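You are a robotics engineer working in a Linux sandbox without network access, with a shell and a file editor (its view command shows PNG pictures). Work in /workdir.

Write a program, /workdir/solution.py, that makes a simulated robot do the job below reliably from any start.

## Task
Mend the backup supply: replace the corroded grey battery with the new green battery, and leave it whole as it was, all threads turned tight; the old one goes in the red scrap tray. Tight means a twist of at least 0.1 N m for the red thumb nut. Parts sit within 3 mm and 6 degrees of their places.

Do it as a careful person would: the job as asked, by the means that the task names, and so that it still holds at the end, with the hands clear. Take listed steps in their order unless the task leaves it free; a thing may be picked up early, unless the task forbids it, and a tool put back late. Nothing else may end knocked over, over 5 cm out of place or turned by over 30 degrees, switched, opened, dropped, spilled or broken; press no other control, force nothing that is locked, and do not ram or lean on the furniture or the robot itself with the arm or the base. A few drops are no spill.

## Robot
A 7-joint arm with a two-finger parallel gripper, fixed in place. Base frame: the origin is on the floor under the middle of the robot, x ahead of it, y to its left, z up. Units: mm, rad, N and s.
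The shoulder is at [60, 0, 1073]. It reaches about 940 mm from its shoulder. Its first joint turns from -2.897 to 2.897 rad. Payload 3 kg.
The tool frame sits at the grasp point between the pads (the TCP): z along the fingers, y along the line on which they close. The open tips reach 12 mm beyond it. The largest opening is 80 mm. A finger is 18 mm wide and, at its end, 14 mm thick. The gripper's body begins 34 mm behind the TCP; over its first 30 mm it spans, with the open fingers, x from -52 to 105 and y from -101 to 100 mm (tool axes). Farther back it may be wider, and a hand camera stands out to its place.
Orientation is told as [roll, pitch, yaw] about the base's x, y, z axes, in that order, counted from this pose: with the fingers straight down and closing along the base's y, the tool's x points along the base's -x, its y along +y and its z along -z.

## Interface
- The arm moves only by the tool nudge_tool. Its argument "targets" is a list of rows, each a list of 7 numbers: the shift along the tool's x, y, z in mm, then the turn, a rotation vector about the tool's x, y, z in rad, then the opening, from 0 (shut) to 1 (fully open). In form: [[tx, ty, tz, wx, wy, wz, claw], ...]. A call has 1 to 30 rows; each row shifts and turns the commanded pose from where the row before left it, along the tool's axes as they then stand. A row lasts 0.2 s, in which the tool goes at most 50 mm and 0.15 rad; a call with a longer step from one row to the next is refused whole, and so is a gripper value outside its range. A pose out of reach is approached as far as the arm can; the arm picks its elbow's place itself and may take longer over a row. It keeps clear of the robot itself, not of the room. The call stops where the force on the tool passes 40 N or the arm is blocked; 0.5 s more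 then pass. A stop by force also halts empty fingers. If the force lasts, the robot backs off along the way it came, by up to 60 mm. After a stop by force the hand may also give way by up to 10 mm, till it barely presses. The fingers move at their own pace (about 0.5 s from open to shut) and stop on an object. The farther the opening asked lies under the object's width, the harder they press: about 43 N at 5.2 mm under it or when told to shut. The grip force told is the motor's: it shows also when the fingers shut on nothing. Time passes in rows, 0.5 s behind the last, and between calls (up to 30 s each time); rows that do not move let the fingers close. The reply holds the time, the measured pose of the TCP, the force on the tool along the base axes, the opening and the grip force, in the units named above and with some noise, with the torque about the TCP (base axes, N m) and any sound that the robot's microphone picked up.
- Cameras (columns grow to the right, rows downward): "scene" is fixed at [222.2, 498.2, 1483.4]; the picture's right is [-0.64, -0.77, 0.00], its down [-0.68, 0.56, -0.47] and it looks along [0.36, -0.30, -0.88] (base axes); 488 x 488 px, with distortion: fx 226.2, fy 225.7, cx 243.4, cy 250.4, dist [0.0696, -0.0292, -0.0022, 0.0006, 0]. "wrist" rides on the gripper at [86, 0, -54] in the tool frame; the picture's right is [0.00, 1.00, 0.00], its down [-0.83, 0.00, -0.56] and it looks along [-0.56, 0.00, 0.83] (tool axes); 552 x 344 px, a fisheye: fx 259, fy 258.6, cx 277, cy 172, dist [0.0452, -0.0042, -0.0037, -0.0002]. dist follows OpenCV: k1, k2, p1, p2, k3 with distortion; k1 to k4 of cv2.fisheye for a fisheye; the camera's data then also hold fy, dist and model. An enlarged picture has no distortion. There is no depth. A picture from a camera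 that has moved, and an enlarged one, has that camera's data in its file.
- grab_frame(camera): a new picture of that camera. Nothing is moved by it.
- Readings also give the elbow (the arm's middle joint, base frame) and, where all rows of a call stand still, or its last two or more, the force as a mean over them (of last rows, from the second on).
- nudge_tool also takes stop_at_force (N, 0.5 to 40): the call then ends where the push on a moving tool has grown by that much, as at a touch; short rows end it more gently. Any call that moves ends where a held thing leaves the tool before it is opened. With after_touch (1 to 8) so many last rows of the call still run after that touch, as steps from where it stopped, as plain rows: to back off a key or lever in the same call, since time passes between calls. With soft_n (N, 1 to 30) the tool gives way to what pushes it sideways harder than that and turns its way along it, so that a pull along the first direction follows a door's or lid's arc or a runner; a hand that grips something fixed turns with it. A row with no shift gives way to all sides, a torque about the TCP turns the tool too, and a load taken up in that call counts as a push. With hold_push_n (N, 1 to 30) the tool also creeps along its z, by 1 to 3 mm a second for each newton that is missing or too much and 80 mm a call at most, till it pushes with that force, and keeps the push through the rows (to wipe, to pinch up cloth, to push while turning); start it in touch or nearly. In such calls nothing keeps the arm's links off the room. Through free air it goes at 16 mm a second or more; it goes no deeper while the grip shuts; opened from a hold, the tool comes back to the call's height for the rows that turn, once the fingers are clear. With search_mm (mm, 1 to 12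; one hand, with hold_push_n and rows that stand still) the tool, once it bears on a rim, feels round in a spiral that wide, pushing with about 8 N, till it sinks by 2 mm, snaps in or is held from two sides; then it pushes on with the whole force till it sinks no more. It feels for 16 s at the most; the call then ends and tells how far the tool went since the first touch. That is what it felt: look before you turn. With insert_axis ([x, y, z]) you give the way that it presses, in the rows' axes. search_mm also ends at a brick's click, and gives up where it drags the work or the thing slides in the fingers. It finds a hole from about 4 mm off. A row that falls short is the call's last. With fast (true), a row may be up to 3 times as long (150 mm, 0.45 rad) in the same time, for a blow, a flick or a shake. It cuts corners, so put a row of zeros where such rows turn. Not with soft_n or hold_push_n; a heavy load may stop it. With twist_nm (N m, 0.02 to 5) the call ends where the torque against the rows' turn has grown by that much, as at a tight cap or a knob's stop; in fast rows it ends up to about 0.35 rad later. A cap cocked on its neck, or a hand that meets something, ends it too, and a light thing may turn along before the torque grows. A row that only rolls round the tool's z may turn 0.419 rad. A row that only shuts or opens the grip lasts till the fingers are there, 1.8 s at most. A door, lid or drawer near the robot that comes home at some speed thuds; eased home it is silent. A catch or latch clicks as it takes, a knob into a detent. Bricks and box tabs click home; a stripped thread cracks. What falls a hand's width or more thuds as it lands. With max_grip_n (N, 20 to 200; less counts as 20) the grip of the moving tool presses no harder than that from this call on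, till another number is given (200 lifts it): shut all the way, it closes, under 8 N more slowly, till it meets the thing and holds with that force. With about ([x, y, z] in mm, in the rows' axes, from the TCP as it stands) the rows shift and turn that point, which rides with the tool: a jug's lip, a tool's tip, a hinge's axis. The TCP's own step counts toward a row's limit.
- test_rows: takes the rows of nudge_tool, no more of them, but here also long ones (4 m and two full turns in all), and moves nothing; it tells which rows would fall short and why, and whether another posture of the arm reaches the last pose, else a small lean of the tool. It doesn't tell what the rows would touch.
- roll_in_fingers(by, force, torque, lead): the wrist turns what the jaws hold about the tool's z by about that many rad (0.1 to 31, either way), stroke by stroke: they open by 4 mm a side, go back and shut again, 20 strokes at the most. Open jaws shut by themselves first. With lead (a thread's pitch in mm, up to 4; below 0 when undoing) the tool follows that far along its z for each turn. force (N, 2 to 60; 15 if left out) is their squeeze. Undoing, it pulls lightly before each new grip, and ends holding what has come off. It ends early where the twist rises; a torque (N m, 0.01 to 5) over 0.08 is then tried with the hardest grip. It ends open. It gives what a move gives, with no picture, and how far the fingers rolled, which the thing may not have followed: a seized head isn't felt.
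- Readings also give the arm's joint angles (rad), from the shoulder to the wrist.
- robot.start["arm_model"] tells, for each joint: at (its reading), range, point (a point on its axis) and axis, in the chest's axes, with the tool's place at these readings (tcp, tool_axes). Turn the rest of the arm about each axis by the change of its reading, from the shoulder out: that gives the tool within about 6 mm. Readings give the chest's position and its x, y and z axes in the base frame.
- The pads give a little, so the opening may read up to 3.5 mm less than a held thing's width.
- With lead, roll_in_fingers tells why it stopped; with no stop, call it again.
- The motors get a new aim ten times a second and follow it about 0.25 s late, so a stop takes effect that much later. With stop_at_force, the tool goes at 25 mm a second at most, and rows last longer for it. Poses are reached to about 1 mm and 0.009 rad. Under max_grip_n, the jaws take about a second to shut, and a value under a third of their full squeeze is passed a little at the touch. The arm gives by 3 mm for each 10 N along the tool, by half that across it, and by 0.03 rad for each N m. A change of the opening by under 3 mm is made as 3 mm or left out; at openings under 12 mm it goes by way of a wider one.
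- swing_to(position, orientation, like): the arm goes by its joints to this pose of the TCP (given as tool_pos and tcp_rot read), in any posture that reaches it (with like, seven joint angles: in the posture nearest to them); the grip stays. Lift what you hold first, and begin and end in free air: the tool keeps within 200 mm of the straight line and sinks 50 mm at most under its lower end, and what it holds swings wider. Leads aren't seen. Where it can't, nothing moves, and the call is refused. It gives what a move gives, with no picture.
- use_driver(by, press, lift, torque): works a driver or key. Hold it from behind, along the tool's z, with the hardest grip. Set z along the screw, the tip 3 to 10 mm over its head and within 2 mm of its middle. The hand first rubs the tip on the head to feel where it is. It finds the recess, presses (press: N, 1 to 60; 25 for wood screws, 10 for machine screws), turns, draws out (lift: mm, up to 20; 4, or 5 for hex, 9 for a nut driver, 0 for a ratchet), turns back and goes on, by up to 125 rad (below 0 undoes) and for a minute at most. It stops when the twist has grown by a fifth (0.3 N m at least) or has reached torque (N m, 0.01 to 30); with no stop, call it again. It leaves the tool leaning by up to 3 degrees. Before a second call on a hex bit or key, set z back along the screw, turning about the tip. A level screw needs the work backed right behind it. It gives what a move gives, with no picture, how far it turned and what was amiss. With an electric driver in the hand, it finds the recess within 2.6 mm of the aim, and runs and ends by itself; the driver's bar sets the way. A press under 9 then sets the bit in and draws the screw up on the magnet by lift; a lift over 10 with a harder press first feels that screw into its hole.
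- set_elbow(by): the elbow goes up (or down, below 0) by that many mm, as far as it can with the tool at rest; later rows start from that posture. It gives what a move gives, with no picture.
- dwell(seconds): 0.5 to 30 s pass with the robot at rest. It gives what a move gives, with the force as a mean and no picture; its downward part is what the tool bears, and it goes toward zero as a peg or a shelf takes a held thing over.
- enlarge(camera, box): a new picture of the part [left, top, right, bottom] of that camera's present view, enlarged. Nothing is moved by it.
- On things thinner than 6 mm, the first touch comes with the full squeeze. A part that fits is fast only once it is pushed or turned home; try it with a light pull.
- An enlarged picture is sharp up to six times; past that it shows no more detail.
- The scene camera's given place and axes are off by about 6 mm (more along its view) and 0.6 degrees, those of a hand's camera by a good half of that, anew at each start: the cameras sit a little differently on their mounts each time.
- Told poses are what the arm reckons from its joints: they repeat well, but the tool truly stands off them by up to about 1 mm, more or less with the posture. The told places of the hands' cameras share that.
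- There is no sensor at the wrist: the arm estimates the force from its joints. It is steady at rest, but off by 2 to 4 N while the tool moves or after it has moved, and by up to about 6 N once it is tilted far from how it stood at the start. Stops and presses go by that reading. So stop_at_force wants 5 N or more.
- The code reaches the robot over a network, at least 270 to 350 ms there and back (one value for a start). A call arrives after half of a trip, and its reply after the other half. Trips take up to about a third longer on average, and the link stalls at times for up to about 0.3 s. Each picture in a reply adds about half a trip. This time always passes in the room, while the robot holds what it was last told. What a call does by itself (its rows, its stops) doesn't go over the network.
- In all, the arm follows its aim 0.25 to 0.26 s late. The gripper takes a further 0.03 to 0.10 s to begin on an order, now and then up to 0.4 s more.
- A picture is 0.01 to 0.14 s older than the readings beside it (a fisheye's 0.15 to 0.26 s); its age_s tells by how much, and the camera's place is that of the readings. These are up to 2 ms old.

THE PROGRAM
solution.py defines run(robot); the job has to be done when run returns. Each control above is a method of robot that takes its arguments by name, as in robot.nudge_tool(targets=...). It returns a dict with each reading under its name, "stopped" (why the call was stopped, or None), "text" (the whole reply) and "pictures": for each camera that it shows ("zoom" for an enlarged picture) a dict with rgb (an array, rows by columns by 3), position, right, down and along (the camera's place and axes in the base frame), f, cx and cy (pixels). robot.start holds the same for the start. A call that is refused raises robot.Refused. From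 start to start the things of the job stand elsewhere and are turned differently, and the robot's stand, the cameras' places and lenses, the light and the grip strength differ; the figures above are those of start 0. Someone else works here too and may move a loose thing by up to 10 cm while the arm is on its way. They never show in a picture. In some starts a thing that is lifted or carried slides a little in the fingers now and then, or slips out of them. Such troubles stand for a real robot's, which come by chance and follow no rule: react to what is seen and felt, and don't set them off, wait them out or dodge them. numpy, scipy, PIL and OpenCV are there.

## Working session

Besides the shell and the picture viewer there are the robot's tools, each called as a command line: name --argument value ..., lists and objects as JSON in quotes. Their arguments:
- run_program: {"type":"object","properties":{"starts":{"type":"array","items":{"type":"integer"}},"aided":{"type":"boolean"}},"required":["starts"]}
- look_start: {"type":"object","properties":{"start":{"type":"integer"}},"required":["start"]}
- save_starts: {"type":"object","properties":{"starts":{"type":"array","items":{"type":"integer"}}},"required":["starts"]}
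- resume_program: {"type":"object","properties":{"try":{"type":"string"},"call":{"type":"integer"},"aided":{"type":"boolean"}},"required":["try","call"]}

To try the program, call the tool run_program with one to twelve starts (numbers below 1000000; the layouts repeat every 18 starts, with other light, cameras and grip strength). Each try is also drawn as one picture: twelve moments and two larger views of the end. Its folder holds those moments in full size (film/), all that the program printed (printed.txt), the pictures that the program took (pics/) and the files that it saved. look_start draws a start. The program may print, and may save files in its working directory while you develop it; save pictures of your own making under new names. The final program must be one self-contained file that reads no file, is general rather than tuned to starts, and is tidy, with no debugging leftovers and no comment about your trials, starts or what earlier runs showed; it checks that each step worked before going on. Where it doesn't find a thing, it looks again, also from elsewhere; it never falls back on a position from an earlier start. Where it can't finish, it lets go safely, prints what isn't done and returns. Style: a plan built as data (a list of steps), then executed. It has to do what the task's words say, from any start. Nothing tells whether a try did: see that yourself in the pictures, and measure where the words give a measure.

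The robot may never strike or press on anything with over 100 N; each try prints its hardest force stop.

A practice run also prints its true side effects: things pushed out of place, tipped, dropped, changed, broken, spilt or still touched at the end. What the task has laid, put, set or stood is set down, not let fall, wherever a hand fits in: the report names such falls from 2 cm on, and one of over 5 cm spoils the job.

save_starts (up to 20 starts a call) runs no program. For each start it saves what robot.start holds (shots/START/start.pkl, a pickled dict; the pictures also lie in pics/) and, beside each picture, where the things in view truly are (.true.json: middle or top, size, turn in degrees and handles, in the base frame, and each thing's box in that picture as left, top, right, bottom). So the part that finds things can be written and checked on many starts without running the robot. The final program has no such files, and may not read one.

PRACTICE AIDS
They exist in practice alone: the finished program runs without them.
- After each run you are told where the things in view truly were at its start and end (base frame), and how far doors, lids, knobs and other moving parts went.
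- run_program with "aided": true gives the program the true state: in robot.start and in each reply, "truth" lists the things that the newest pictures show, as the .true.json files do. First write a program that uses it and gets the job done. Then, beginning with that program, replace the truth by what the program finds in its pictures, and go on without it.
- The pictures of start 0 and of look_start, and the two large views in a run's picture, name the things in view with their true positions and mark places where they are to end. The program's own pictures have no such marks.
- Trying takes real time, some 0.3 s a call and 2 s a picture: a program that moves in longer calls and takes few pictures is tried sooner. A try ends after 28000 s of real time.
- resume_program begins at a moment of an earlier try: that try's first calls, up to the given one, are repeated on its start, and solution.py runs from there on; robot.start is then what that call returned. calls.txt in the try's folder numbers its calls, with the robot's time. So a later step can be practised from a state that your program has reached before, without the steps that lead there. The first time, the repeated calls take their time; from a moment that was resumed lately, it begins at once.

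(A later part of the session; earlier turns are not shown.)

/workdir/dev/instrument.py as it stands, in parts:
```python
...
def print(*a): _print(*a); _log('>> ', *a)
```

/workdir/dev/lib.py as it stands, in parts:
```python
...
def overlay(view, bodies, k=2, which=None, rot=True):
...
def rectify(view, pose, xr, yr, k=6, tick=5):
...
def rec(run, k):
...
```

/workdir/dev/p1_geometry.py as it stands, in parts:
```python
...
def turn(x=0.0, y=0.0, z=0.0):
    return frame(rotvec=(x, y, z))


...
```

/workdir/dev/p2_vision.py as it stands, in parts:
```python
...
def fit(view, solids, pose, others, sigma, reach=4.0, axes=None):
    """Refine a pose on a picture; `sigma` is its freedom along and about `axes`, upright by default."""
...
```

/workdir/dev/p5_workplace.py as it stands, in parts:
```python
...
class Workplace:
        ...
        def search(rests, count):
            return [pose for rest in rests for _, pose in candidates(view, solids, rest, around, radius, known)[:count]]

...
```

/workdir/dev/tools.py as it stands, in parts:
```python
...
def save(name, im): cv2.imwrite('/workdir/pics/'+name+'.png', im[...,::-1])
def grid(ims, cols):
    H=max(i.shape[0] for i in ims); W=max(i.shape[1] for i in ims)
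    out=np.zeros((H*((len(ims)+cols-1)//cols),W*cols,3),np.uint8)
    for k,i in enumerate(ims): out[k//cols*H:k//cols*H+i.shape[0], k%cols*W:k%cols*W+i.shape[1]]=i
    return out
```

View /workdir/pics/m.png

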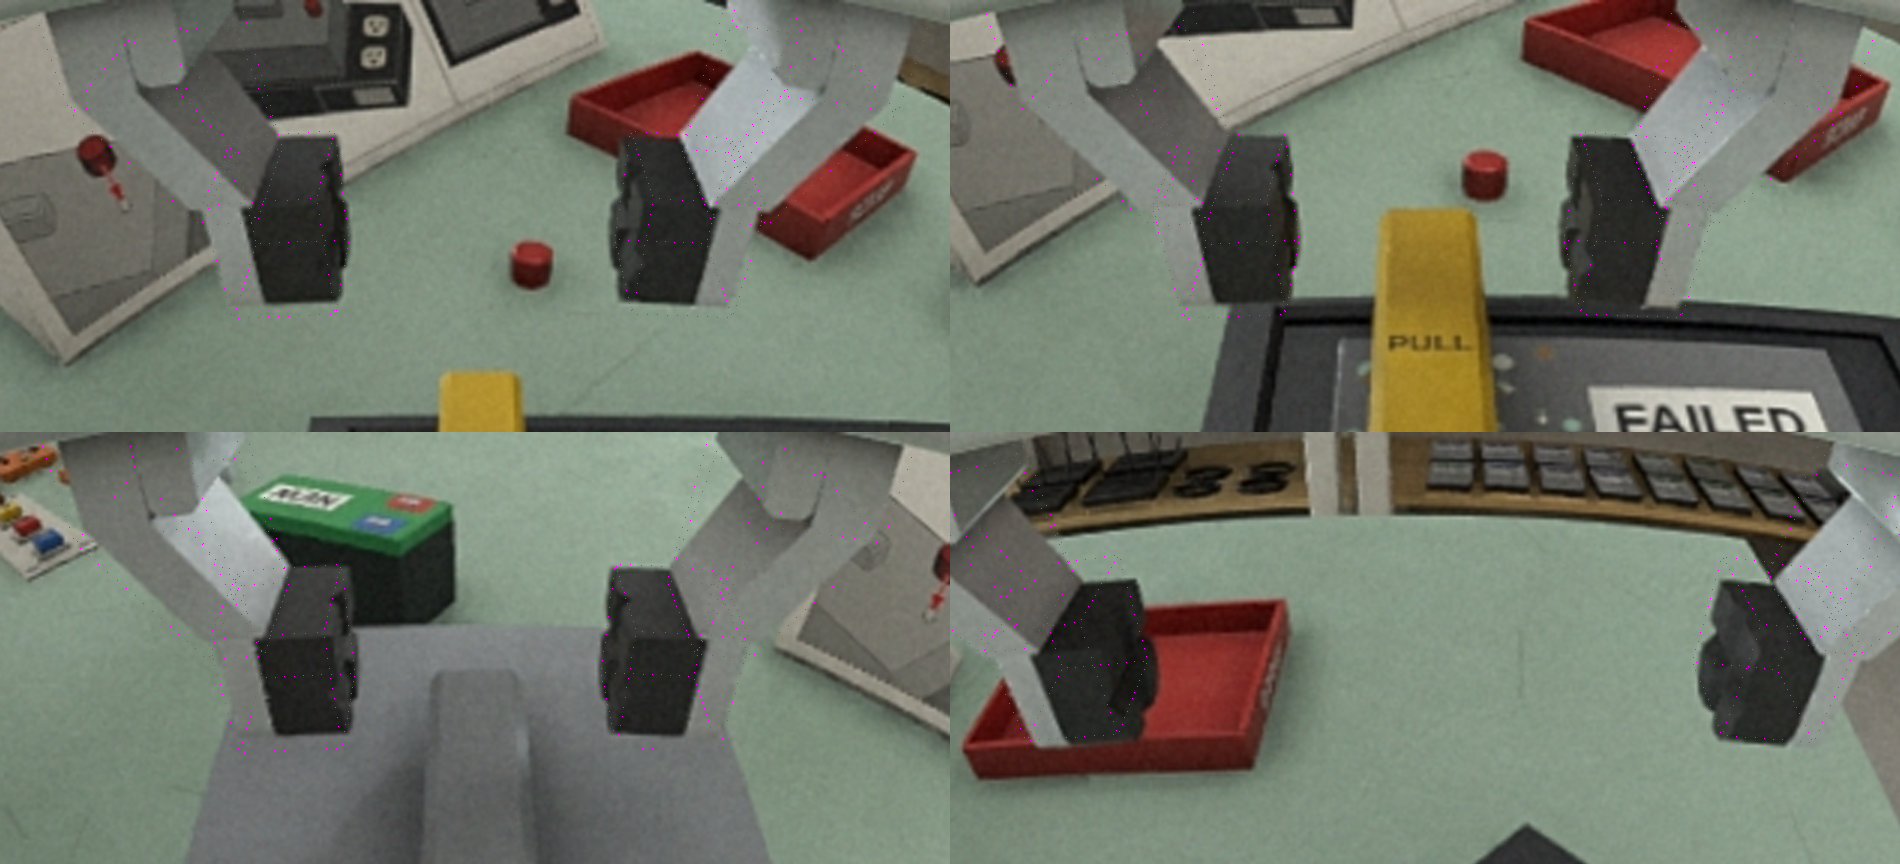

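```bash
cd /workdir && python3 dev/ev.py 29 45 285 316 a | cut -c1-175 | head -48
```

```text
   #285 nudge {n: 4 o: 35} -> [-69.1 398.8 846.1] [-0.007 -0.841 -2.609] F[0.1 -1.1 -1.3] w35.0
   #286 nudge {n: 7 o: 35} -> [-68.4 398.7 928.2] [-0.007 -0.841 -2.609] F[0.7 0.1 -0.2] w35.0
   #287 p64 link 4.0 q 0.90 [-82.2 390.2 779.9|90.0 -0.0 -59.4] err 0.1 -0.2 -0.1 yaw 0.6 tilt 90
    grasp link [-0.0 2.9 38.0|0.0 -36.0 -90.0] w18 posture [402.34  -1.17   1.02   0.47] (0.1s)
   #288 set_e {by: 150} -> [-68.8 398.7 927.8] [-0.007 -0.841 -2.609] F[-0.3 0.4 -1.3] w35.0
   #289 nudge {n: 20 o: 35} -> [-130.2 361.9 906.5] [-0.005 0.316 -2.613] F[0.6 -0.8 -0.1] w35.0  {out of reach approached as far as the arm can: "row 13 (row 13: the arm wo
>>  Tried to plug the link in, but the pose is out of reach.
   #290 set_e {by: 150} -> [-130.1 361.9 906.4] [-0.003 0.314 -2.611] F[0.3 -0.9 0.0] w35.0
   #291 nudge {n: 5 o: 35} -> [-56.3 404.3 960.0] [-0.002 0.0 -2.616] F[0.2 0.0 -1.2] w35.0
   #292 set_e {by: 150} -> [-56.6 404.5 960.1] [-0.002 0.0 -2.616] F[-0.2 0.1 -0.9] w35.0
   #293 p65 link 4.0 q 0.82 [-82.1 390.4 780.0|90.0 0.0 -59.9] err 0.2 0.2 -0.0 yaw 0.1 tilt 90
== plug the link in (call 293, t 1129.9)
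    grasp link [-0.0 1.5 38.8|0.0 -18.0 -90.0] w18 posture [438.    -1.16   1.33   0.57] (0.1s)
   #294 set_e {by: 150} -> [-56.4 404.6 960.3] [-0.002 0.002 -2.616] F[-0.1 0.1 -0.9] w35.0
   #295 nudge {n: 14 o: 35} -> [-102.2 378.3 940.9] [-0.003 0.494 -2.618] F[0.1 1.0 -0.8] w35.0  {out of reach approached as far as the arm can: "row 7 (row 7: the arm would
>>  Tried to plug the link in, but the pose is out of reach.
   #296 set_e {by: 150} -> [-102.1 378.3 940.8] [-0.003 0.492 -2.618] F[0.0 0.9 -1.0] w35.0
   #297 nudge {n: 19 o: 35} -> [-120.8 363.6 949.9] [-0.25 0.018 2.168] F[0.7 0.5 0.3] w35.0
   #298 nudge {n: 19 o: 35} -> [-139.1 349.6 959.3] [-0.004 -0.001 0.67] F[-0.2 -0.1 0.0] w35.0
   #299 set_e {by: 150} -> [-139.1 349.5 959.4] [-0.004 -0.001 0.67] F[-0.1 -0.5 0.6] w35.0
   #300 p66 link 4.0 q 0.99 [-82.7 390.2 780.0|90.0 0.0 -58.7] err -0.2 -0.5 -0.0 yaw 1.3 tilt 90
== plug the link in (call 300, t 1147.1)
    grasp link [-0.0 35.2 22.7|0.0 -24.0 -90.0] w17 posture [405.95  -1.2    1.23   0.49] (0.2s)
   #301 set_e {by: 150} -> [-139.0 349.4 959.4] [-0.004 -0.001 0.67] F[-0.2 -0.9 -0.3] w35.0
   #302 nudge {n: 23 o: 35} -> [-141.9 349.2 952.0] [-0.087 -0.138 1.101] F[-0.3 0.3 -1.5] w35.0  {out of reach approached as far as the arm can: "row 9 (row 9: the arm woul
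>>  Tried to plug the link in, but the pose is out of reach.
   #303 set_e {by: 150} -> [-141.9 349.2 951.9] [-0.087 -0.138 1.099] F[-0.2 0.1 -1.4] w35.0
   #304 nudge {n: 23 o: 35} -> [-130.2 387.5 956.0] [-0.042 0.066 3.079] F[0.7 0.5 -0.7] w35.0
   #305 nudge {n: 23 o: 35} -> [-117.4 425.8 960.3] [0.005 0.004 -1.217] F[-0.1 0.7 -0.4] w35.0
   #306 set_e {by: 150} -> [-117.1 426.1 960.6] [0.0 0.002 -1.215] F[0.2 0.1 0.2] w35.0
   #307 p67 link 4.0 q 0.95 [-82.3 389.5 780.0|90.0 0.0 -59.5] err -0.0 -0.9 -0.0 yaw 0.5 tilt 90
== plug the link in (call 307, t 1165.8)
    grasp link [-0.0 2.9 38.0|0.0 -36.0 -90.0] w18 posture [402.11  -1.17   1.02   0.47] (0.2s)
   #308 set_e {by: 150} -> [-117.1 426.0 960.5] [0.002 0.002 -1.213] F[1.4 0.1 -0.4] w35.0
   #309 nudge {n: 26 o: 35} -> [-141.9 381.7 925.1] [0.319 0.391 -1.888] F[0.7 0.7 -0.4] w35.0  {out of reach approached as far as the arm can: "row 14 (row 14: the arm woul
>>  Tried to plug the link in, but the pose is out of reach.
   #310 set_e {by: 150} -> [-142.1 381.5 925.0] [0.319 0.391 -1.888] F[0.8 0.9 -0.4] w35.0
   #311 nudge {n: 16 o: 35} -> [-111.3 356.9 943.0] [-0.126 0.218 3.135] F[0.6 -0.4 -1.0] w35.0
   #312 nudge {n: 16 o: 35} -> [-80.8 332.6 960.3] [0.0 0.002 1.969] F[-0.8 0.0 -0.4] w35.0
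   #313 set_e {by: 150} -> [-80.9 332.5 960.2] [0.0 0.002 1.971] F[-0.4 -0.2 0.0] w35.0
   #314 p68 link 4.0 q 0.97 [-82.3 390.4 780.0|90.0 -0.0 -59.5] err 0.1 -0.0 -0.0 yaw 0.5 tilt 90
== plug the link in (call 314, t 1186.0)
    grasp link [-0.0 1.5 38.8|0.0 -18.0 -90.0] w18 posture [436.9   -1.16   1.33   0.57] (0.2s)
   #315 set_e {by: 150} -> [-80.8 332.7 960.6] [0.0 0.002 1.971] F[0.3 0.1 0.0] w35.0
   #316 nudge {n: 16 o: 35} -> [-107.9 334.1 945.6] [-0.342 0.134 2.452] F[1.0 0.5 -0.3] w35.0  {out of reach approached as far as the arm can: "row 10 (row 10: the arm woul
>>  Tried to plug the link in, but the pose is out of reach.
>>  Not done: plug the link in; put the cover on; turn the thumb nut on tight; make sure of the old battery in the tray; take the hand clear.
```

```bash
cd /workdir && python3 dev/ev.py 29 48 | awk '/== put the old battery/{f=1} /== put the new battery/{f=0} f' | cut -c1-170 | head -70
```

```text
== put the old battery in the scrap tray (call 136, t 569.1)
    grasp old battery [0.0 0.0 46.0|0.0 17.2 180.0] w43 posture [457.5   -0.64   0.49  -0.38] (0.3s)
   #139 p34 supply 4.0 q 0.93 [522.3 294.0 739.8|0.0 -0.0 -41.9] err -0.7 -1.0 0.3 yaw 0.1 tilt 0
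   #141 p35 supply 4.0 q 0.88 [522.4 293.9 739.9|0.0 -0.0 -41.9] err -0.7 -1.1 0.4 yaw 0.1 tilt 0
>>  DROP old battery at [698.5 318.2 873.6|0.2 1.8 -1.6] in supply [114.8 135.8 133.6|0.2 1.8 40.3]
>>  Tried to put the old battery in the scrap tray, but the part has slipped out of the fingers.
   #153 p36 old battery 12.0 q 0.95 [647.3 349.2 761.4|-90.0 0.0 11.9] err -0.1 -0.1 0.5 yaw -0.1 tilt 90
    spot old battery True [647.4 349.2 761.4|-90.0 0.0 11.9] (9.6s)
== put the old battery in the scrap tray (call 153, t 605.1)
    grasp old battery [2.5 -11.7 26.0|-90.0 0.0 -168.0] w52 posture [653.5    0.08   1.04  -2.06] (0.2s)
   #158 p37 old battery 4.0 q 0.85 [647.3 349.5 761.3|-90.0 -0.0 11.3] err 0.2 0.3 0.4 yaw -0.7 tilt 90
   #160 p38 old battery 4.0 q 0.89 [646.7 349.2 761.2|-90.0 0.0 11.4] err -0.5 0.0 0.3 yaw -0.6 tilt 90
    parking old battery [266.9 337.2 788.5|-120.0 -90.0 0.0] room 71 (3.2s)
    #168 p39 held old battery seen True sups 67/73/79/83 tool in part [2.6 -12.0 26.1|-90.0 0.5 -167.6] err 0.2 0.1 -0.9 yaw -14.4 tilt 90
   #173 nudge {saf: 6.0 n: 13 o: 0} -> [270.0 365.7 790.3] [0.023 1.358 2.639] F[0.4 1.5 -5.5] w51.8 TOUCH
    landed -0.76 over
   #177 p40 old battery 4.0 q 0.98 [266.7 337.1 788.4|102.0 -90.0 137.9] err -0.1 -0.2 0.4 yaw -102.1 tilt 90
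    grasp old battery [10.0 0.0 39.8|0.0 -36.0 180.0] w43 posture [556.89  -0.01   1.54   0.78] (0.0s)
   #181 p41 old battery 4.0 q 0.94 [267.9 337.5 788.4|-167.8 -90.0 47.8] err 1.0 0.3 0.4 yaw 167.8 tilt 90
   #183 p42 old battery 4.0 q 0.81 [267.6 337.8 788.1|-23.7 -90.0 -96.3] err 0.7 0.6 0.1 yaw 23.7 tilt 90
    parking old battery [40.1 660.0 740.0|0.0 0.0 -90.0] room 136 (3.6s)
    #192 p43 held old battery seen True sups 57/87 tool in part [9.1 0.9 39.1|-0.3 -35.5 -179.5] err 0.5 -0.9 1.6 yaw -0.4 tilt 0
   #195 nudge {saf: 6.0 n: 13 o: 0} -> [40.9 650.2 780.0] [-0.007 -0.621 1.581] F[0.4 0.2 -4.6] w42.9 TOUCH
    landed 0.89 over
   #199 p44 old battery 4.0 q 0.92 [40.5 660.4 740.0|-0.0 -0.0 -89.7] err 0.5 -0.6 0.3 yaw 0.3 tilt 0
    grasp old battery [0.0 0.0 46.0|0.0 17.2 180.0] w43 posture [641.03   0.01   1.13   0.8 ] (0.2s)
   #202 p45 old battery 4.0 q 0.80 [40.8 660.5 740.0|-0.0 0.0 -89.7] err 0.7 -0.5 0.3 yaw 0.3 tilt 0
   #204 p46 old battery 4.0 q 0.89 [40.4 660.5 740.2|-0.0 -0.0 -89.7] err 0.3 -0.5 0.5 yaw 0.3 tilt 0
    #212 p47 held old battery seen True sups 81/79/78/78 tool in part [0.2 0.6 46.0|0.0 17.4 -180.0] err -0.1 -1.5 0.4 yaw -0.1 tilt 0
   #212 p47 tray 12.0 q 0.99 [853.5 278.7 740.0|-0.0 -0.0 -6.2] err -0.5 -0.3 0.3 yaw -0.2 tilt 0
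    #214 p48 held old battery seen True sups 92 tool in part [0.7 0.2 45.9|-0.0 17.4 179.9] err -0.1 -0.8 0.9 yaw -0.0 tilt 0
   #214 p48 tray 4.0 q 1.00 [853.8 278.7 739.9|-0.0 -0.0 -6.2] err -0.2 -0.3 0.2 yaw -0.2 tilt 0
   #217 nudge {saf: 6.0 n: 13 o: 0} -> [845.6 239.5 790.2] [0.0 0.306 3.035] F[-1.5 0.0 -4.3] w42.9 TOUCH
    landed 0.45 over
   #224 p49 tray 4.0 q 0.77 [853.8 278.2 740.0|0.0 -0.0 -6.4] err -0.2 -0.8 0.3 yaw -0.4 tilt 0
   #225 p50 old battery 4.0 q 0.84 [846.1 238.8 744.0|-0.0 -0.0 -6.2] err 0.1 -1.2 0.3 yaw -0.2 tilt 0
```

```bash
cd /workdir && grep -h "out of reach" runs/029_start45/log.txt | grep -v set_e | sed -E 's/F\[[^]]*\] M\[[^]]*\]//' | cut -c1-420 | head -4; grep -h "out of reach" runs/0*/log.txt | grep -v set_e | grep -o "(row [0-9]*: [^)]*)" | sed -E 's/row [0-9]+//; s/[0-9]+/N/g' | sort | uniq -c; sed -n '/#28[0-9] /p' runs/029_start45/log.txt | cut -c1-200; grep -n "set_e" runs/029_start45/calls.txt | tail -3 | cut -c1-300
```

```text
  #289 t1124.6 nudge {'n': 20, 'sum': [-96.36, 0.87, 29.85, -0.01, 1.78, -0.01], 'o': 35} -> [-130.2, 361.9, 906.5] [-0.005, 0.316, -2.613]  w35.0 j357 [1.69, -1.18, -0.68]  {'out of reach, approached as far as the arm can': "row 13 (row 13: the arm would meet the robot's body; short by 8.0 mm and 0.122 rad)"}
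!!  Trouble('the pose is out of reach')
>>  Tried to plug the link in, but the pose is out of reach.
  #295 t1135.6 nudge {'n': 14, 'sum': [-130.88, -0.6, -29.76, -0.0, 1.25, -0.0], 'o': 35} -> [-102.2, 378.3, 940.9] [-0.003, 0.494, -2.618]  w35.0 j357 [1.78, -1.28, -0.66]  {'out of reach, approached as far as the arm can': "row 7 (row 7: the arm would meet the robot's body; short by 15.0 mm and 0.14 rad)"}
      2 (: joint N at its end (N is at the shoulder)
      7 (: the arm is stretched; short by N.N mm and N.N rad)
      5 (: the arm would meet the robot's body; short by N.N mm and N.N rad)
  #280 picture 63 wrist
  #281 t1107.2 nudge {'stop_at_force': 8.0, 'n': 25, 'sum': [91.7, -0.91, 83.05, -0.0, 0.0, -0.01], 'o': 0} -> [-96.5, 381.9, 824.4] [0.0, -0.836, -2.613] F[0.8, -1.2, -0.1] M[0.1, -0.07, -0.06] w16.9
  #282 t1108.2 nudge {'n': 1, 'sum': [-0.44, -0.43, 0.65, 0.0, 0.0, 0.0], 'o': 0} -> [-97.9, 381.8, 824.0] [0.0, -0.834, -2.613] F[0.8, -1.1, -0.2] M[0.1, 0.09, -0.01] w16.9 j357 [1.16, -0.26, -1.88] 
  #283 t1110.6 nudge {'stop_at_force': 6.0, 'n': 12, 'sum': [13.22, -0.07, 11.79, 0.0, -0.01, 0.0], 'o': 0} -> [-97.8, 381.5, 816.1] [-0.005, -0.843, -2.609] F[0.6, -1.0, 0.0] M[0.13, -0.04, -0.1] w16
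  #284 t1111.8 nudge {'n': 1, 'sum': [-0.0, 0.0, 0.0, 0.0, -0.0, 0.0], 'o': 35} -> [-97.8, 381.5, 816.1] [-0.005, -0.845, -2.609] F[0.5, -1.1, -0.4] M[0.13, -0.09, -0.09] w35.0 j357 [1.14, -0.27, -1.8
  #285 t1113.4 nudge {'n': 4, 'sum': [0.0, 0.0, -45.0, -0.0, 0.0, -0.0], 'o': 35} -> [-69.1, 398.8, 846.1] [-0.007, -0.841, -2.609] F[0.1, -1.1, -1.3] M[0.07, -0.01, -0.07] w35.0 j357 [1.22, -0.24, -1
  #286 t1115.6 nudge {'n': 7, 'sum': [-61.09, -0.38, -54.64, -0.0, 0.0, -0.0], 'o': 35} -> [-68.4, 398.7, 928.2] [-0.007, -0.841, -2.609] F[0.7, 0.1, -0.2] M[-0.06, -0.02, -0.06] w35.0 j357 [1.46, -0.
  #287 picture 64 wrist
  #288 t1118.7 set_e {'by': 150} -> [-68.8, 398.7, 927.8] [-0.007, -0.841, -2.609] F[-0.3, 0.4, -1.3] M[-0.05, 0.02, -0.04] w35.0 j357 [0.74, 0.7, -2.5]  
  #289 t1124.6 nudge {'n': 20, 'sum': [-96.36, 0.87, 29.85, -0.01, 1.78, -0.01], 'o': 35} -> [-130.2, 361.9, 906.5] [-0.005, 0.316, -2.613] F[0.6, -0.8, -0.1] M[0.23, 0.16, 0.01] w35.0 j357 [1.69, -1.
310:310 1176.3 s set_elbow
313:313 1186.0 s set_elbow
315:315 1188.5 s set_elbow
```

```bash
cd /workdir && python3 dev/ev.py 29 51 380 470 | cut -c1-190 | head -60; grep "roll_" runs/029_start51/log.txt | tail -16 | sed -E 's/F\[[^]]*\]//; s/j357 \[[^]]*\]//' | cut -c1-230
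```

```text
   #381 p77 nut 4.0 q 1.00 [120.8 -579.8 740.0|-0.0 0.0 -135.9] err 1.8 -0.8 0.5 yaw -28.9 tilt 0
   #383 p78 nut 4.0 q 1.00 [120.5 -580.1 739.9|-0.0 0.0 -135.9] err 1.5 -1.1 0.4 yaw -28.9 tilt 0
>>  DROP nut at [224.3 -575.4 872.6|0.1 0.1 -135.8] in supply [128.9 -90.4 132.7|0.1 0.0 -0.0]
   #391 nudge {n: 7 o: 31} -> [288.2 -573.7 887.4] [0.0 0.007 1.291] F[1.2 0.6 -0.5] w31.1  {heard: thud}
>>  Tried to turn the thumb nut on tight, but the part has slipped out of the fingers.
   #396 p79 nut 12.0 q 1.00 [180.5 -581.0 740.0|0.0 -0.0 -135.8] err 1.5 0.0 0.5 yaw -28.8 tilt 0
    spot nut True [180.5 -581.0 740.0|0.0 -0.0 -135.8] (7.7s)
== turn the thumb nut on tight (call 396, t 1140.2)
    grasp nut [0.0 0.0 15.0|0.0 0.0 120.0] w18 posture [517.38  -0.     0.46  -0.3 ] (0.1s)
   #401 p80 nut 4.0 q 1.00 [180.4 -581.5 740.0|0.0 0.0 -135.9] err 1.4 -0.5 0.5 yaw -28.9 tilt 0
   #403 p81 nut 4.0 q 1.00 [180.3 -581.4 739.9|0.0 0.0 -135.8] err 1.3 -0.4 0.4 yaw -28.8 tilt 0
    #411 p82 held nut seen True sups 83/92/91/89 tool in part [-0.2 0.2 15.2|0.0 0.2 120.0] err 1.7 -0.3 0.6 yaw -13.8 tilt 0
   #411 p82 supply 4.0 q 0.85 [379.8 -550.2 739.7|-0.0 0.1 -135.7] err 1.8 -0.3 0.2 yaw 0.3 tilt 0
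    #413 p83 held nut seen True sups 89 tool in part [-0.4 0.4 15.4|0.0 0.2 120.0] err 1.2 0.5 -0.4 yaw -13.8 tilt 0
   #413 p83 supply 4.0 q 0.81 [379.8 -550.1 740.0|-0.1 0.1 -135.8] err 1.8 -0.1 0.5 yaw 0.2 tilt 0
   #415 nudge {saf: 5.0 n: 14 o: 0} -> [360.2 -569.0 854.9] [0.005 0.004 -0.278] F[1.1 1.6 1.6] w17.0 TOUCH
    landed 4.58 over
   #416 nudge {hold_push_n: 4 soft_n: 3 n: 6 o: 0} -> [360.2 -569.0 854.9] [0.005 0.004 -0.269] F[1.2 2.2 4.2] w17.0  
>>  Tried to turn the thumb nut on tight, but the nut does not get tight.
== turn the thumb nut on tight (call 427, t 1481.1)
    grasp nut [0.0 0.0 15.0|0.0 0.0 0.0] w18 posture [555.96   0.     0.72   2.07] (0.1s)
   #432 p84 supply 4.0 q 0.96 [378.8 -548.7 739.9|-0.0 0.0 -136.5] err 1.8 0.2 0.4 yaw -0.5 tilt 0
   #434 p85 supply 4.0 q 0.94 [379.1 -548.9 739.8|0.0 0.0 -136.5] err 2.1 0.1 0.3 yaw -0.5 tilt 0
    #446 p86 held nut seen True sups 0/84/79/95 tool in part [1.2 -0.8 17.7|1.0 -1.6 -0.0] err 2.9 0.3 0.3 yaw -134.7 tilt 0
   #446 p86 supply 4.0 q 0.97 [379.2 -548.9 739.8|0.0 0.0 -136.6] err 2.2 0.1 0.3 yaw -0.6 tilt 0
    #448 p87 held nut seen True sups 64/74/74/71 tool in part [0.4 -0.9 18.0|1.0 -1.2 -0.0] err 2.5 0.2 -0.4 yaw -134.7 tilt 2
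   #448 p87 supply 4.0 q 0.88 [379.4 -549.0 740.0|0.0 0.0 -136.5] err 2.4 -0.0 0.5 yaw -0.5 tilt 0
   #451 nudge {saf: 5.0 n: 15 o: 0} -> [359.3 -566.7 860.3] [0.019 -0.021 -2.377] F[0.8 2.4 1.3] w16.6 TOUCH
    landed 7.34 over
   #452 nudge {hold_push_n: 9 search_mm: 4 insert_axis: [0.020998456534033816 -0.018994667759983618 0.9995990533308223] n: 5 o: 0} -> [358.5 -566.8 857.5] [0.007 -0.019 -2.3
   #453 nudge {hold_push_n: 2 soft_n: 3 n: 5 o: 0} -> [358.5 -566.8 857.5] [0.007 -0.019 -2.393] F[-0.4 1.1 0.8] w16.6  
   #454 nudge {hold_push_n: 4 soft_n: 3 n: 6 o: 0} -> [358.5 -566.8 857.5] [0.007 -0.019 -2.393] F[-1.1 2.5 5.0] w16.6  
   #465 p88 supply 4.0 q 0.87 [378.5 -548.0 739.9|-0.0 0.0 -137.0] err 2.5 -0.1 0.4 yaw 0.0 tilt 0
    in seat [0.2 -0.2 -0.3|-0.0 -0.1 0.0] sup 100
== make sure of the old battery in the tray (call 465, t 1957.4)
   #468 p89 tray 4.0 q 0.76 [249.3 -714.4 739.7|0.0 -0.0 44.8] err 2.3 -0.4 0.0 yaw 179.8 tilt 0
   #469 p90 old battery 4.0 q 0.82 [248.3 -716.6 743.8|0.0 -0.0 -135.3] err 1.3 -0.5 0.1 yaw -0.3 tilt 0
== take the hand clear (call 469, t 1962.0)
>>  Done: the new battery is in, the supply is closed, and the old battery is in the scrap tray.
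  #422 t1402.7 roll_ {'by': 2, 'lead': 1.0, 'force': 60, 'torque': 0.25} -> [359.1, -567.3, 849.6] [0.0, 0.007, -2.723]  M[0.05, 0.17, 0.11] w28.1   {'mean force': [-0.1, 1.19, -0.83], 'fingers rolled': 2.007, 'strokes': 4}
  #423 t1414.4 roll_ {'by': 12, 'lead': 1.0, 'force': 60, 'torque': 0.25} -> [358.9, -567.0, 849.5] [0.0, 0.005, -2.855]  M[-0.16, 0.01, 0.16] w28.1  the twist at the wrist rose to the torque asked for {'mean force': [0.0, 0.92, 1
  #424 t1436.9 roll_ {'by': 2, 'lead': 1.0, 'force': 60, 'torque': 0.25} -> [358.9, -567.0, 849.2] [0.0, 0.007, -2.855]  M[0.1, 0.17, 0.11] w28.1  the twist at the wrist rose to the torque asked for {'mean force': [0.09, 1.45, 0.4
  #425 t1458.9 roll_ {'by': 2, 'lead': 1.0, 'force': 60, 'torque': 0.25} -> [359.0, -566.9, 849.2] [0.0, 0.009, -2.861]  M[-0.05, 0.2, 0.15] w28.1  the twist at the wrist rose to the torque asked for {'mean force': [0.69, 1.14, -0
  #426 t1479.5 roll_ {'by': 2, 'lead': 1.0, 'force': 60, 'torque': 0.25} -> [358.2, -567.5, 849.3] [0.0, 0.012, -2.353]  M[-0.16, 0.14, 0.07] w28.1  the twist at the wrist rose to the torque asked for {'mean force': [1.53, 1.47, 0
  #436 t1564.2 roll_ {'by': -31, 'lead': -1.0, 'force': 20} -> [357.9, -567.4, 852.7] [0.0, 0.0, 2.681]  M[-0.14, 0.31, 0.12] w28.1   {'mean force': [1.36, 0.46, -0.45], 'fingers rolled': -17.645, 'strokes': 7}
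  #437 t1633.2 roll_ {'by': -31, 'lead': -1.0, 'force': 20} -> [358.9, -567.4, 856.2] [0.009, -0.006, 2.7]  M[0.12, 0.19, -0.01] w28.1   {'mean force': [0.63, 0.47, -0.41], 'fingers rolled': -15.708, 'strokes': 6}
  #438 t1662.8 roll_ {'by': -31, 'lead': -1.0, 'force': 20} -> [358.3, -567.4, 862.3] [0.009, -0.002, 2.704]  M[-0.11, 0.08, -0.19] w17.0  it has come off its thread and is still held {'fingers rolled': -6.283, 'strokes': 3}
  #455 t1775.2 roll_ {'by': 31, 'lead': 1.0, 'force': 20} -> [358.8, -566.5, 855.7] [0.012, -0.009, 3.004]  M[-0.08, 0.0, 0.16] w27.0   {'mean force': [0.37, 0.48, -0.58], 'fingers rolled': 19.722, 'strokes': 7}
  #456 t1830.8 roll_ {'by': 13.277999999999999, 'lead': 1.0, 'force': 20} -> [358.2, -566.0, 852.4] [-0.028, -0.003, -0.862]  M[-0.26, 0.25, 0.1] w28.1   {'mean force': [0.98, 1.4, 0.5], 'fingers rolled': 13.282, 'strokes': 6}
  #457 t1857.2 roll_ {'by': 12, 'lead': 1.0, 'force': 60, 'torque': 0.25} -> [358.3, -566.1, 850.9] [-0.016, -0.028, -1.695]  M[-0.03, 0.32, -0.09] w27.8  the twist at the wrist rose to the torque asked for {'mean force': [0.75, -
  #458 t1882.6 roll_ {'by': 2, 'lead': 1.0, 'force': 60, 'torque': 0.25} -> [358.7, -565.9, 850.9] [0.009, -0.037, -2.686]  M[-0.16, 0.2, -0.01] w27.8   {'mean force': [0.85, 1.23, 0.18], 'fingers rolled': 2.007, 'strokes': 4}
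  #459 t1894.4 roll_ {'by': 12, 'lead': 1.0, 'force': 60, 'torque': 0.25} -> [358.2, -566.2, 850.8] [0.0, -0.038, -2.773]  M[-0.01, 0.19, -0.02] w27.8  the twist at the wrist rose to the torque asked for {'mean force': [1.49, 0.52
  #460 t1924.6 roll_ {'by': 2, 'lead': 1.0, 'force': 60, 'torque': 0.25} -> [358.3, -565.9, 850.7] [-0.002, -0.039, -2.679]  M[-0.15, 0.22, 0.12] w27.8   {'mean force': [0.91, 0.96, -0.86], 'fingers rolled': 2.007, 'strokes': 4}
  #461 t1936.4 roll_ {'by': 12, 'lead': 1.0, 'force': 60, 'torque': 0.25} -> [358.4, -565.8, 850.6] [0.0, -0.039, -2.795]  M[-0.02, 0.06, 0.12] w27.8  the twist at the wrist rose to the torque asked for {'mean force': [0.97, 0.11,
  #462 t1954.7 roll_ {'by': 2, 'lead': 1.0, 'force': 60, 'torque': 0.25} -> [357.9, -565.9, 850.7] [-0.019, -0.019, -1.791]  M[-0.06, 0.26, 0.01] w27.8  the twist at the wrist rose to the torque asked for {'mean force': [-0.19, 0.
```

```bash
cd /workdir && python3 - <<'EOF'
import glob,re
for d in sorted(glob.glob('runs/02[3-9]_start*')):
    try: L=open(d+'/log.txt').read().splitlines()
    except: continue
    out=[]
    for l in L:
        m=re.search(r"roll_ \{'by': ([\d.]+),.*'force': (\d+).*-> \[\S+ \S+ (\S+)\].*'fingers rolled': (\S+),",l)
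        if m: out.append('%s%.1f%s'%('' if m[2]=='20' else 'H',float(m[4]),'!' if 'torque asked' in l else '*' if 'too hard' in l else ''))
    if out: print(d[5:],' '.join(out))
EOF
```

```text
026_start1 16.9 15.7 H5.0! H0.0!
026_start8 20.2 12.8 H4.8! H2.0 H0.0! H2.0 H0.0! H0.0!
027_start18 20.2 12.8 H4.8! H2.0 H0.0! H2.0 H0.0! H0.0!
027_start20 17.8 15.2 H4.6! H0.0!
027_start21 19.9 13.1 H4.9! H0.0!
027_start27 20.2 12.8 H4.9! H0.0!
027_start29 21.1 11.9 H4.8! H1.0! H0.0!
027_start30 20.1 12.9 H4.9! H0.0!
027_start31 19.7 13.3 H4.7! H2.0 H0.0! H2.0 H0.0! H0.0!
027_start33 17.3 15.7 H5.0! H0.0!
027_start34 19.7 13.3 H4.7! H0.0!
027_start35 20.2 12.8 H4.8! H0.0!
028_start38 20.4 12.6 H4.8! H0.5!
028_start39 20.1 12.9 H5.1! H0.0!
028_start40 20.1 12.9 H5.1! H2.0 H0.0! H0.8! H0.0!
028_start42 16.9 16.1 H4.6! H0.0!
028_start43 17.1 15.9 H4.8! H2.0 H0.0! H0.0!
029_start47 20.1 12.9 H5.7! H2.0 H0.0! H0.0!
029_start48 20.9 12.1 H4.6! H0.0!
029_start51 18.9 14.2 H5.0! H1.4! H1.0! H2.0 H0.0! H1.0! H0.8! H0.6! 19.7 13.3 H4.7! H2.0 H0.0! H2.0 H0.0! H0.0!
```

```bash
cd /workdir && python3 dev/ev.py 29 49 292 313 | cut -c1-170 | head; cat > /tmp/c1.py <<'EOF'
exec(open('/workdir/dev/lib.py').read())
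d0='/workdir/runs/029_start49'; ims=[]
ks=sorted(int(f[-7:-4]) for f in glob.glob(d0+'/v*.pkl'))[-5:]
v,b,d=rec(d0,ks[0]); s,P=b['cover']; others=[x for n,x in b.items() if n!='cover']
P2,sup=fit(v,s,P,others+v.hand,(8,8,8,0.15,0.15,0.15),12); P2,sup=fit(v,s,P2,others+v.hand,(8,8,8,0.15,0.15,0.15),6); print(sup,np.round(P2,2),[x for x in d['truth'] if 'cover' in x['name']])
save('m',grid([rectify(v,P2@turn(x=np.pi),(-85,85),(-60,60),k=6), overlay(v,[(s,P2)]+others,which=[0])],1))
EOF
python3 /tmp/c1.py
```

```text
>>  DROP cover at [497.2 30.2 872.1|-0.0 0.0 -136.5] in supply [7.1 -17.4 132.4|-0.0 -0.0 3.1]
>>  Tried to put the cover on, but the part has slipped out of the fingers.
   #301 p63 cover 12.0 q 0.64 [368.4 200.7 804.9|180.0 -0.0 -119.5] err 2.4 0.7 0.4 yaw -0.5 tilt 180
    spot cover True [368.4 200.7 804.9|180.0 -0.0 -119.5] (26.9s)
== put the cover on (call 301, t 845.4)
>>  Tried to put the cover on, but the fingers cannot get at the cover.
   #303 p64 cover 4.0 q 0.77 [367.4 200.3 805.1|-180.0 0.0 -119.7] err 1.4 0.3 0.6 yaw -0.7 tilt 180
== put the cover on (call 303, t 878.9)
>>  Tried to put the cover on, but the fingers cannot get at the cover.
   #307 p65 cover 4.0 q 0.88 [366.3 199.8 805.0|180.0 -0.0 -119.6] err 0.3 -0.2 0.5 yaw -0.6 tilt 180
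0.6170212765957447 [[-4.9000e-01 -8.6000e-01 -1.2000e-01  3.7549e+02]
 [-8.7000e-01  4.9000e-01  6.0000e-02  1.9954e+02]
 [ 1.0000e-02  1.3000e-01 -9.9000e-01  8.0229e+02]
 [ 0.0000e+00  0.0000e+00  0.0000e+00  1.0000e+00]] [{'name': 'battery cover', 'centre': [366.0, 200.0, 772.0], 'size': [150.0, 102.0, 65.0], 'yaw': -119.0, 'tilt': 180, 'foot_top_z': [740.0, 805.0]}]
```

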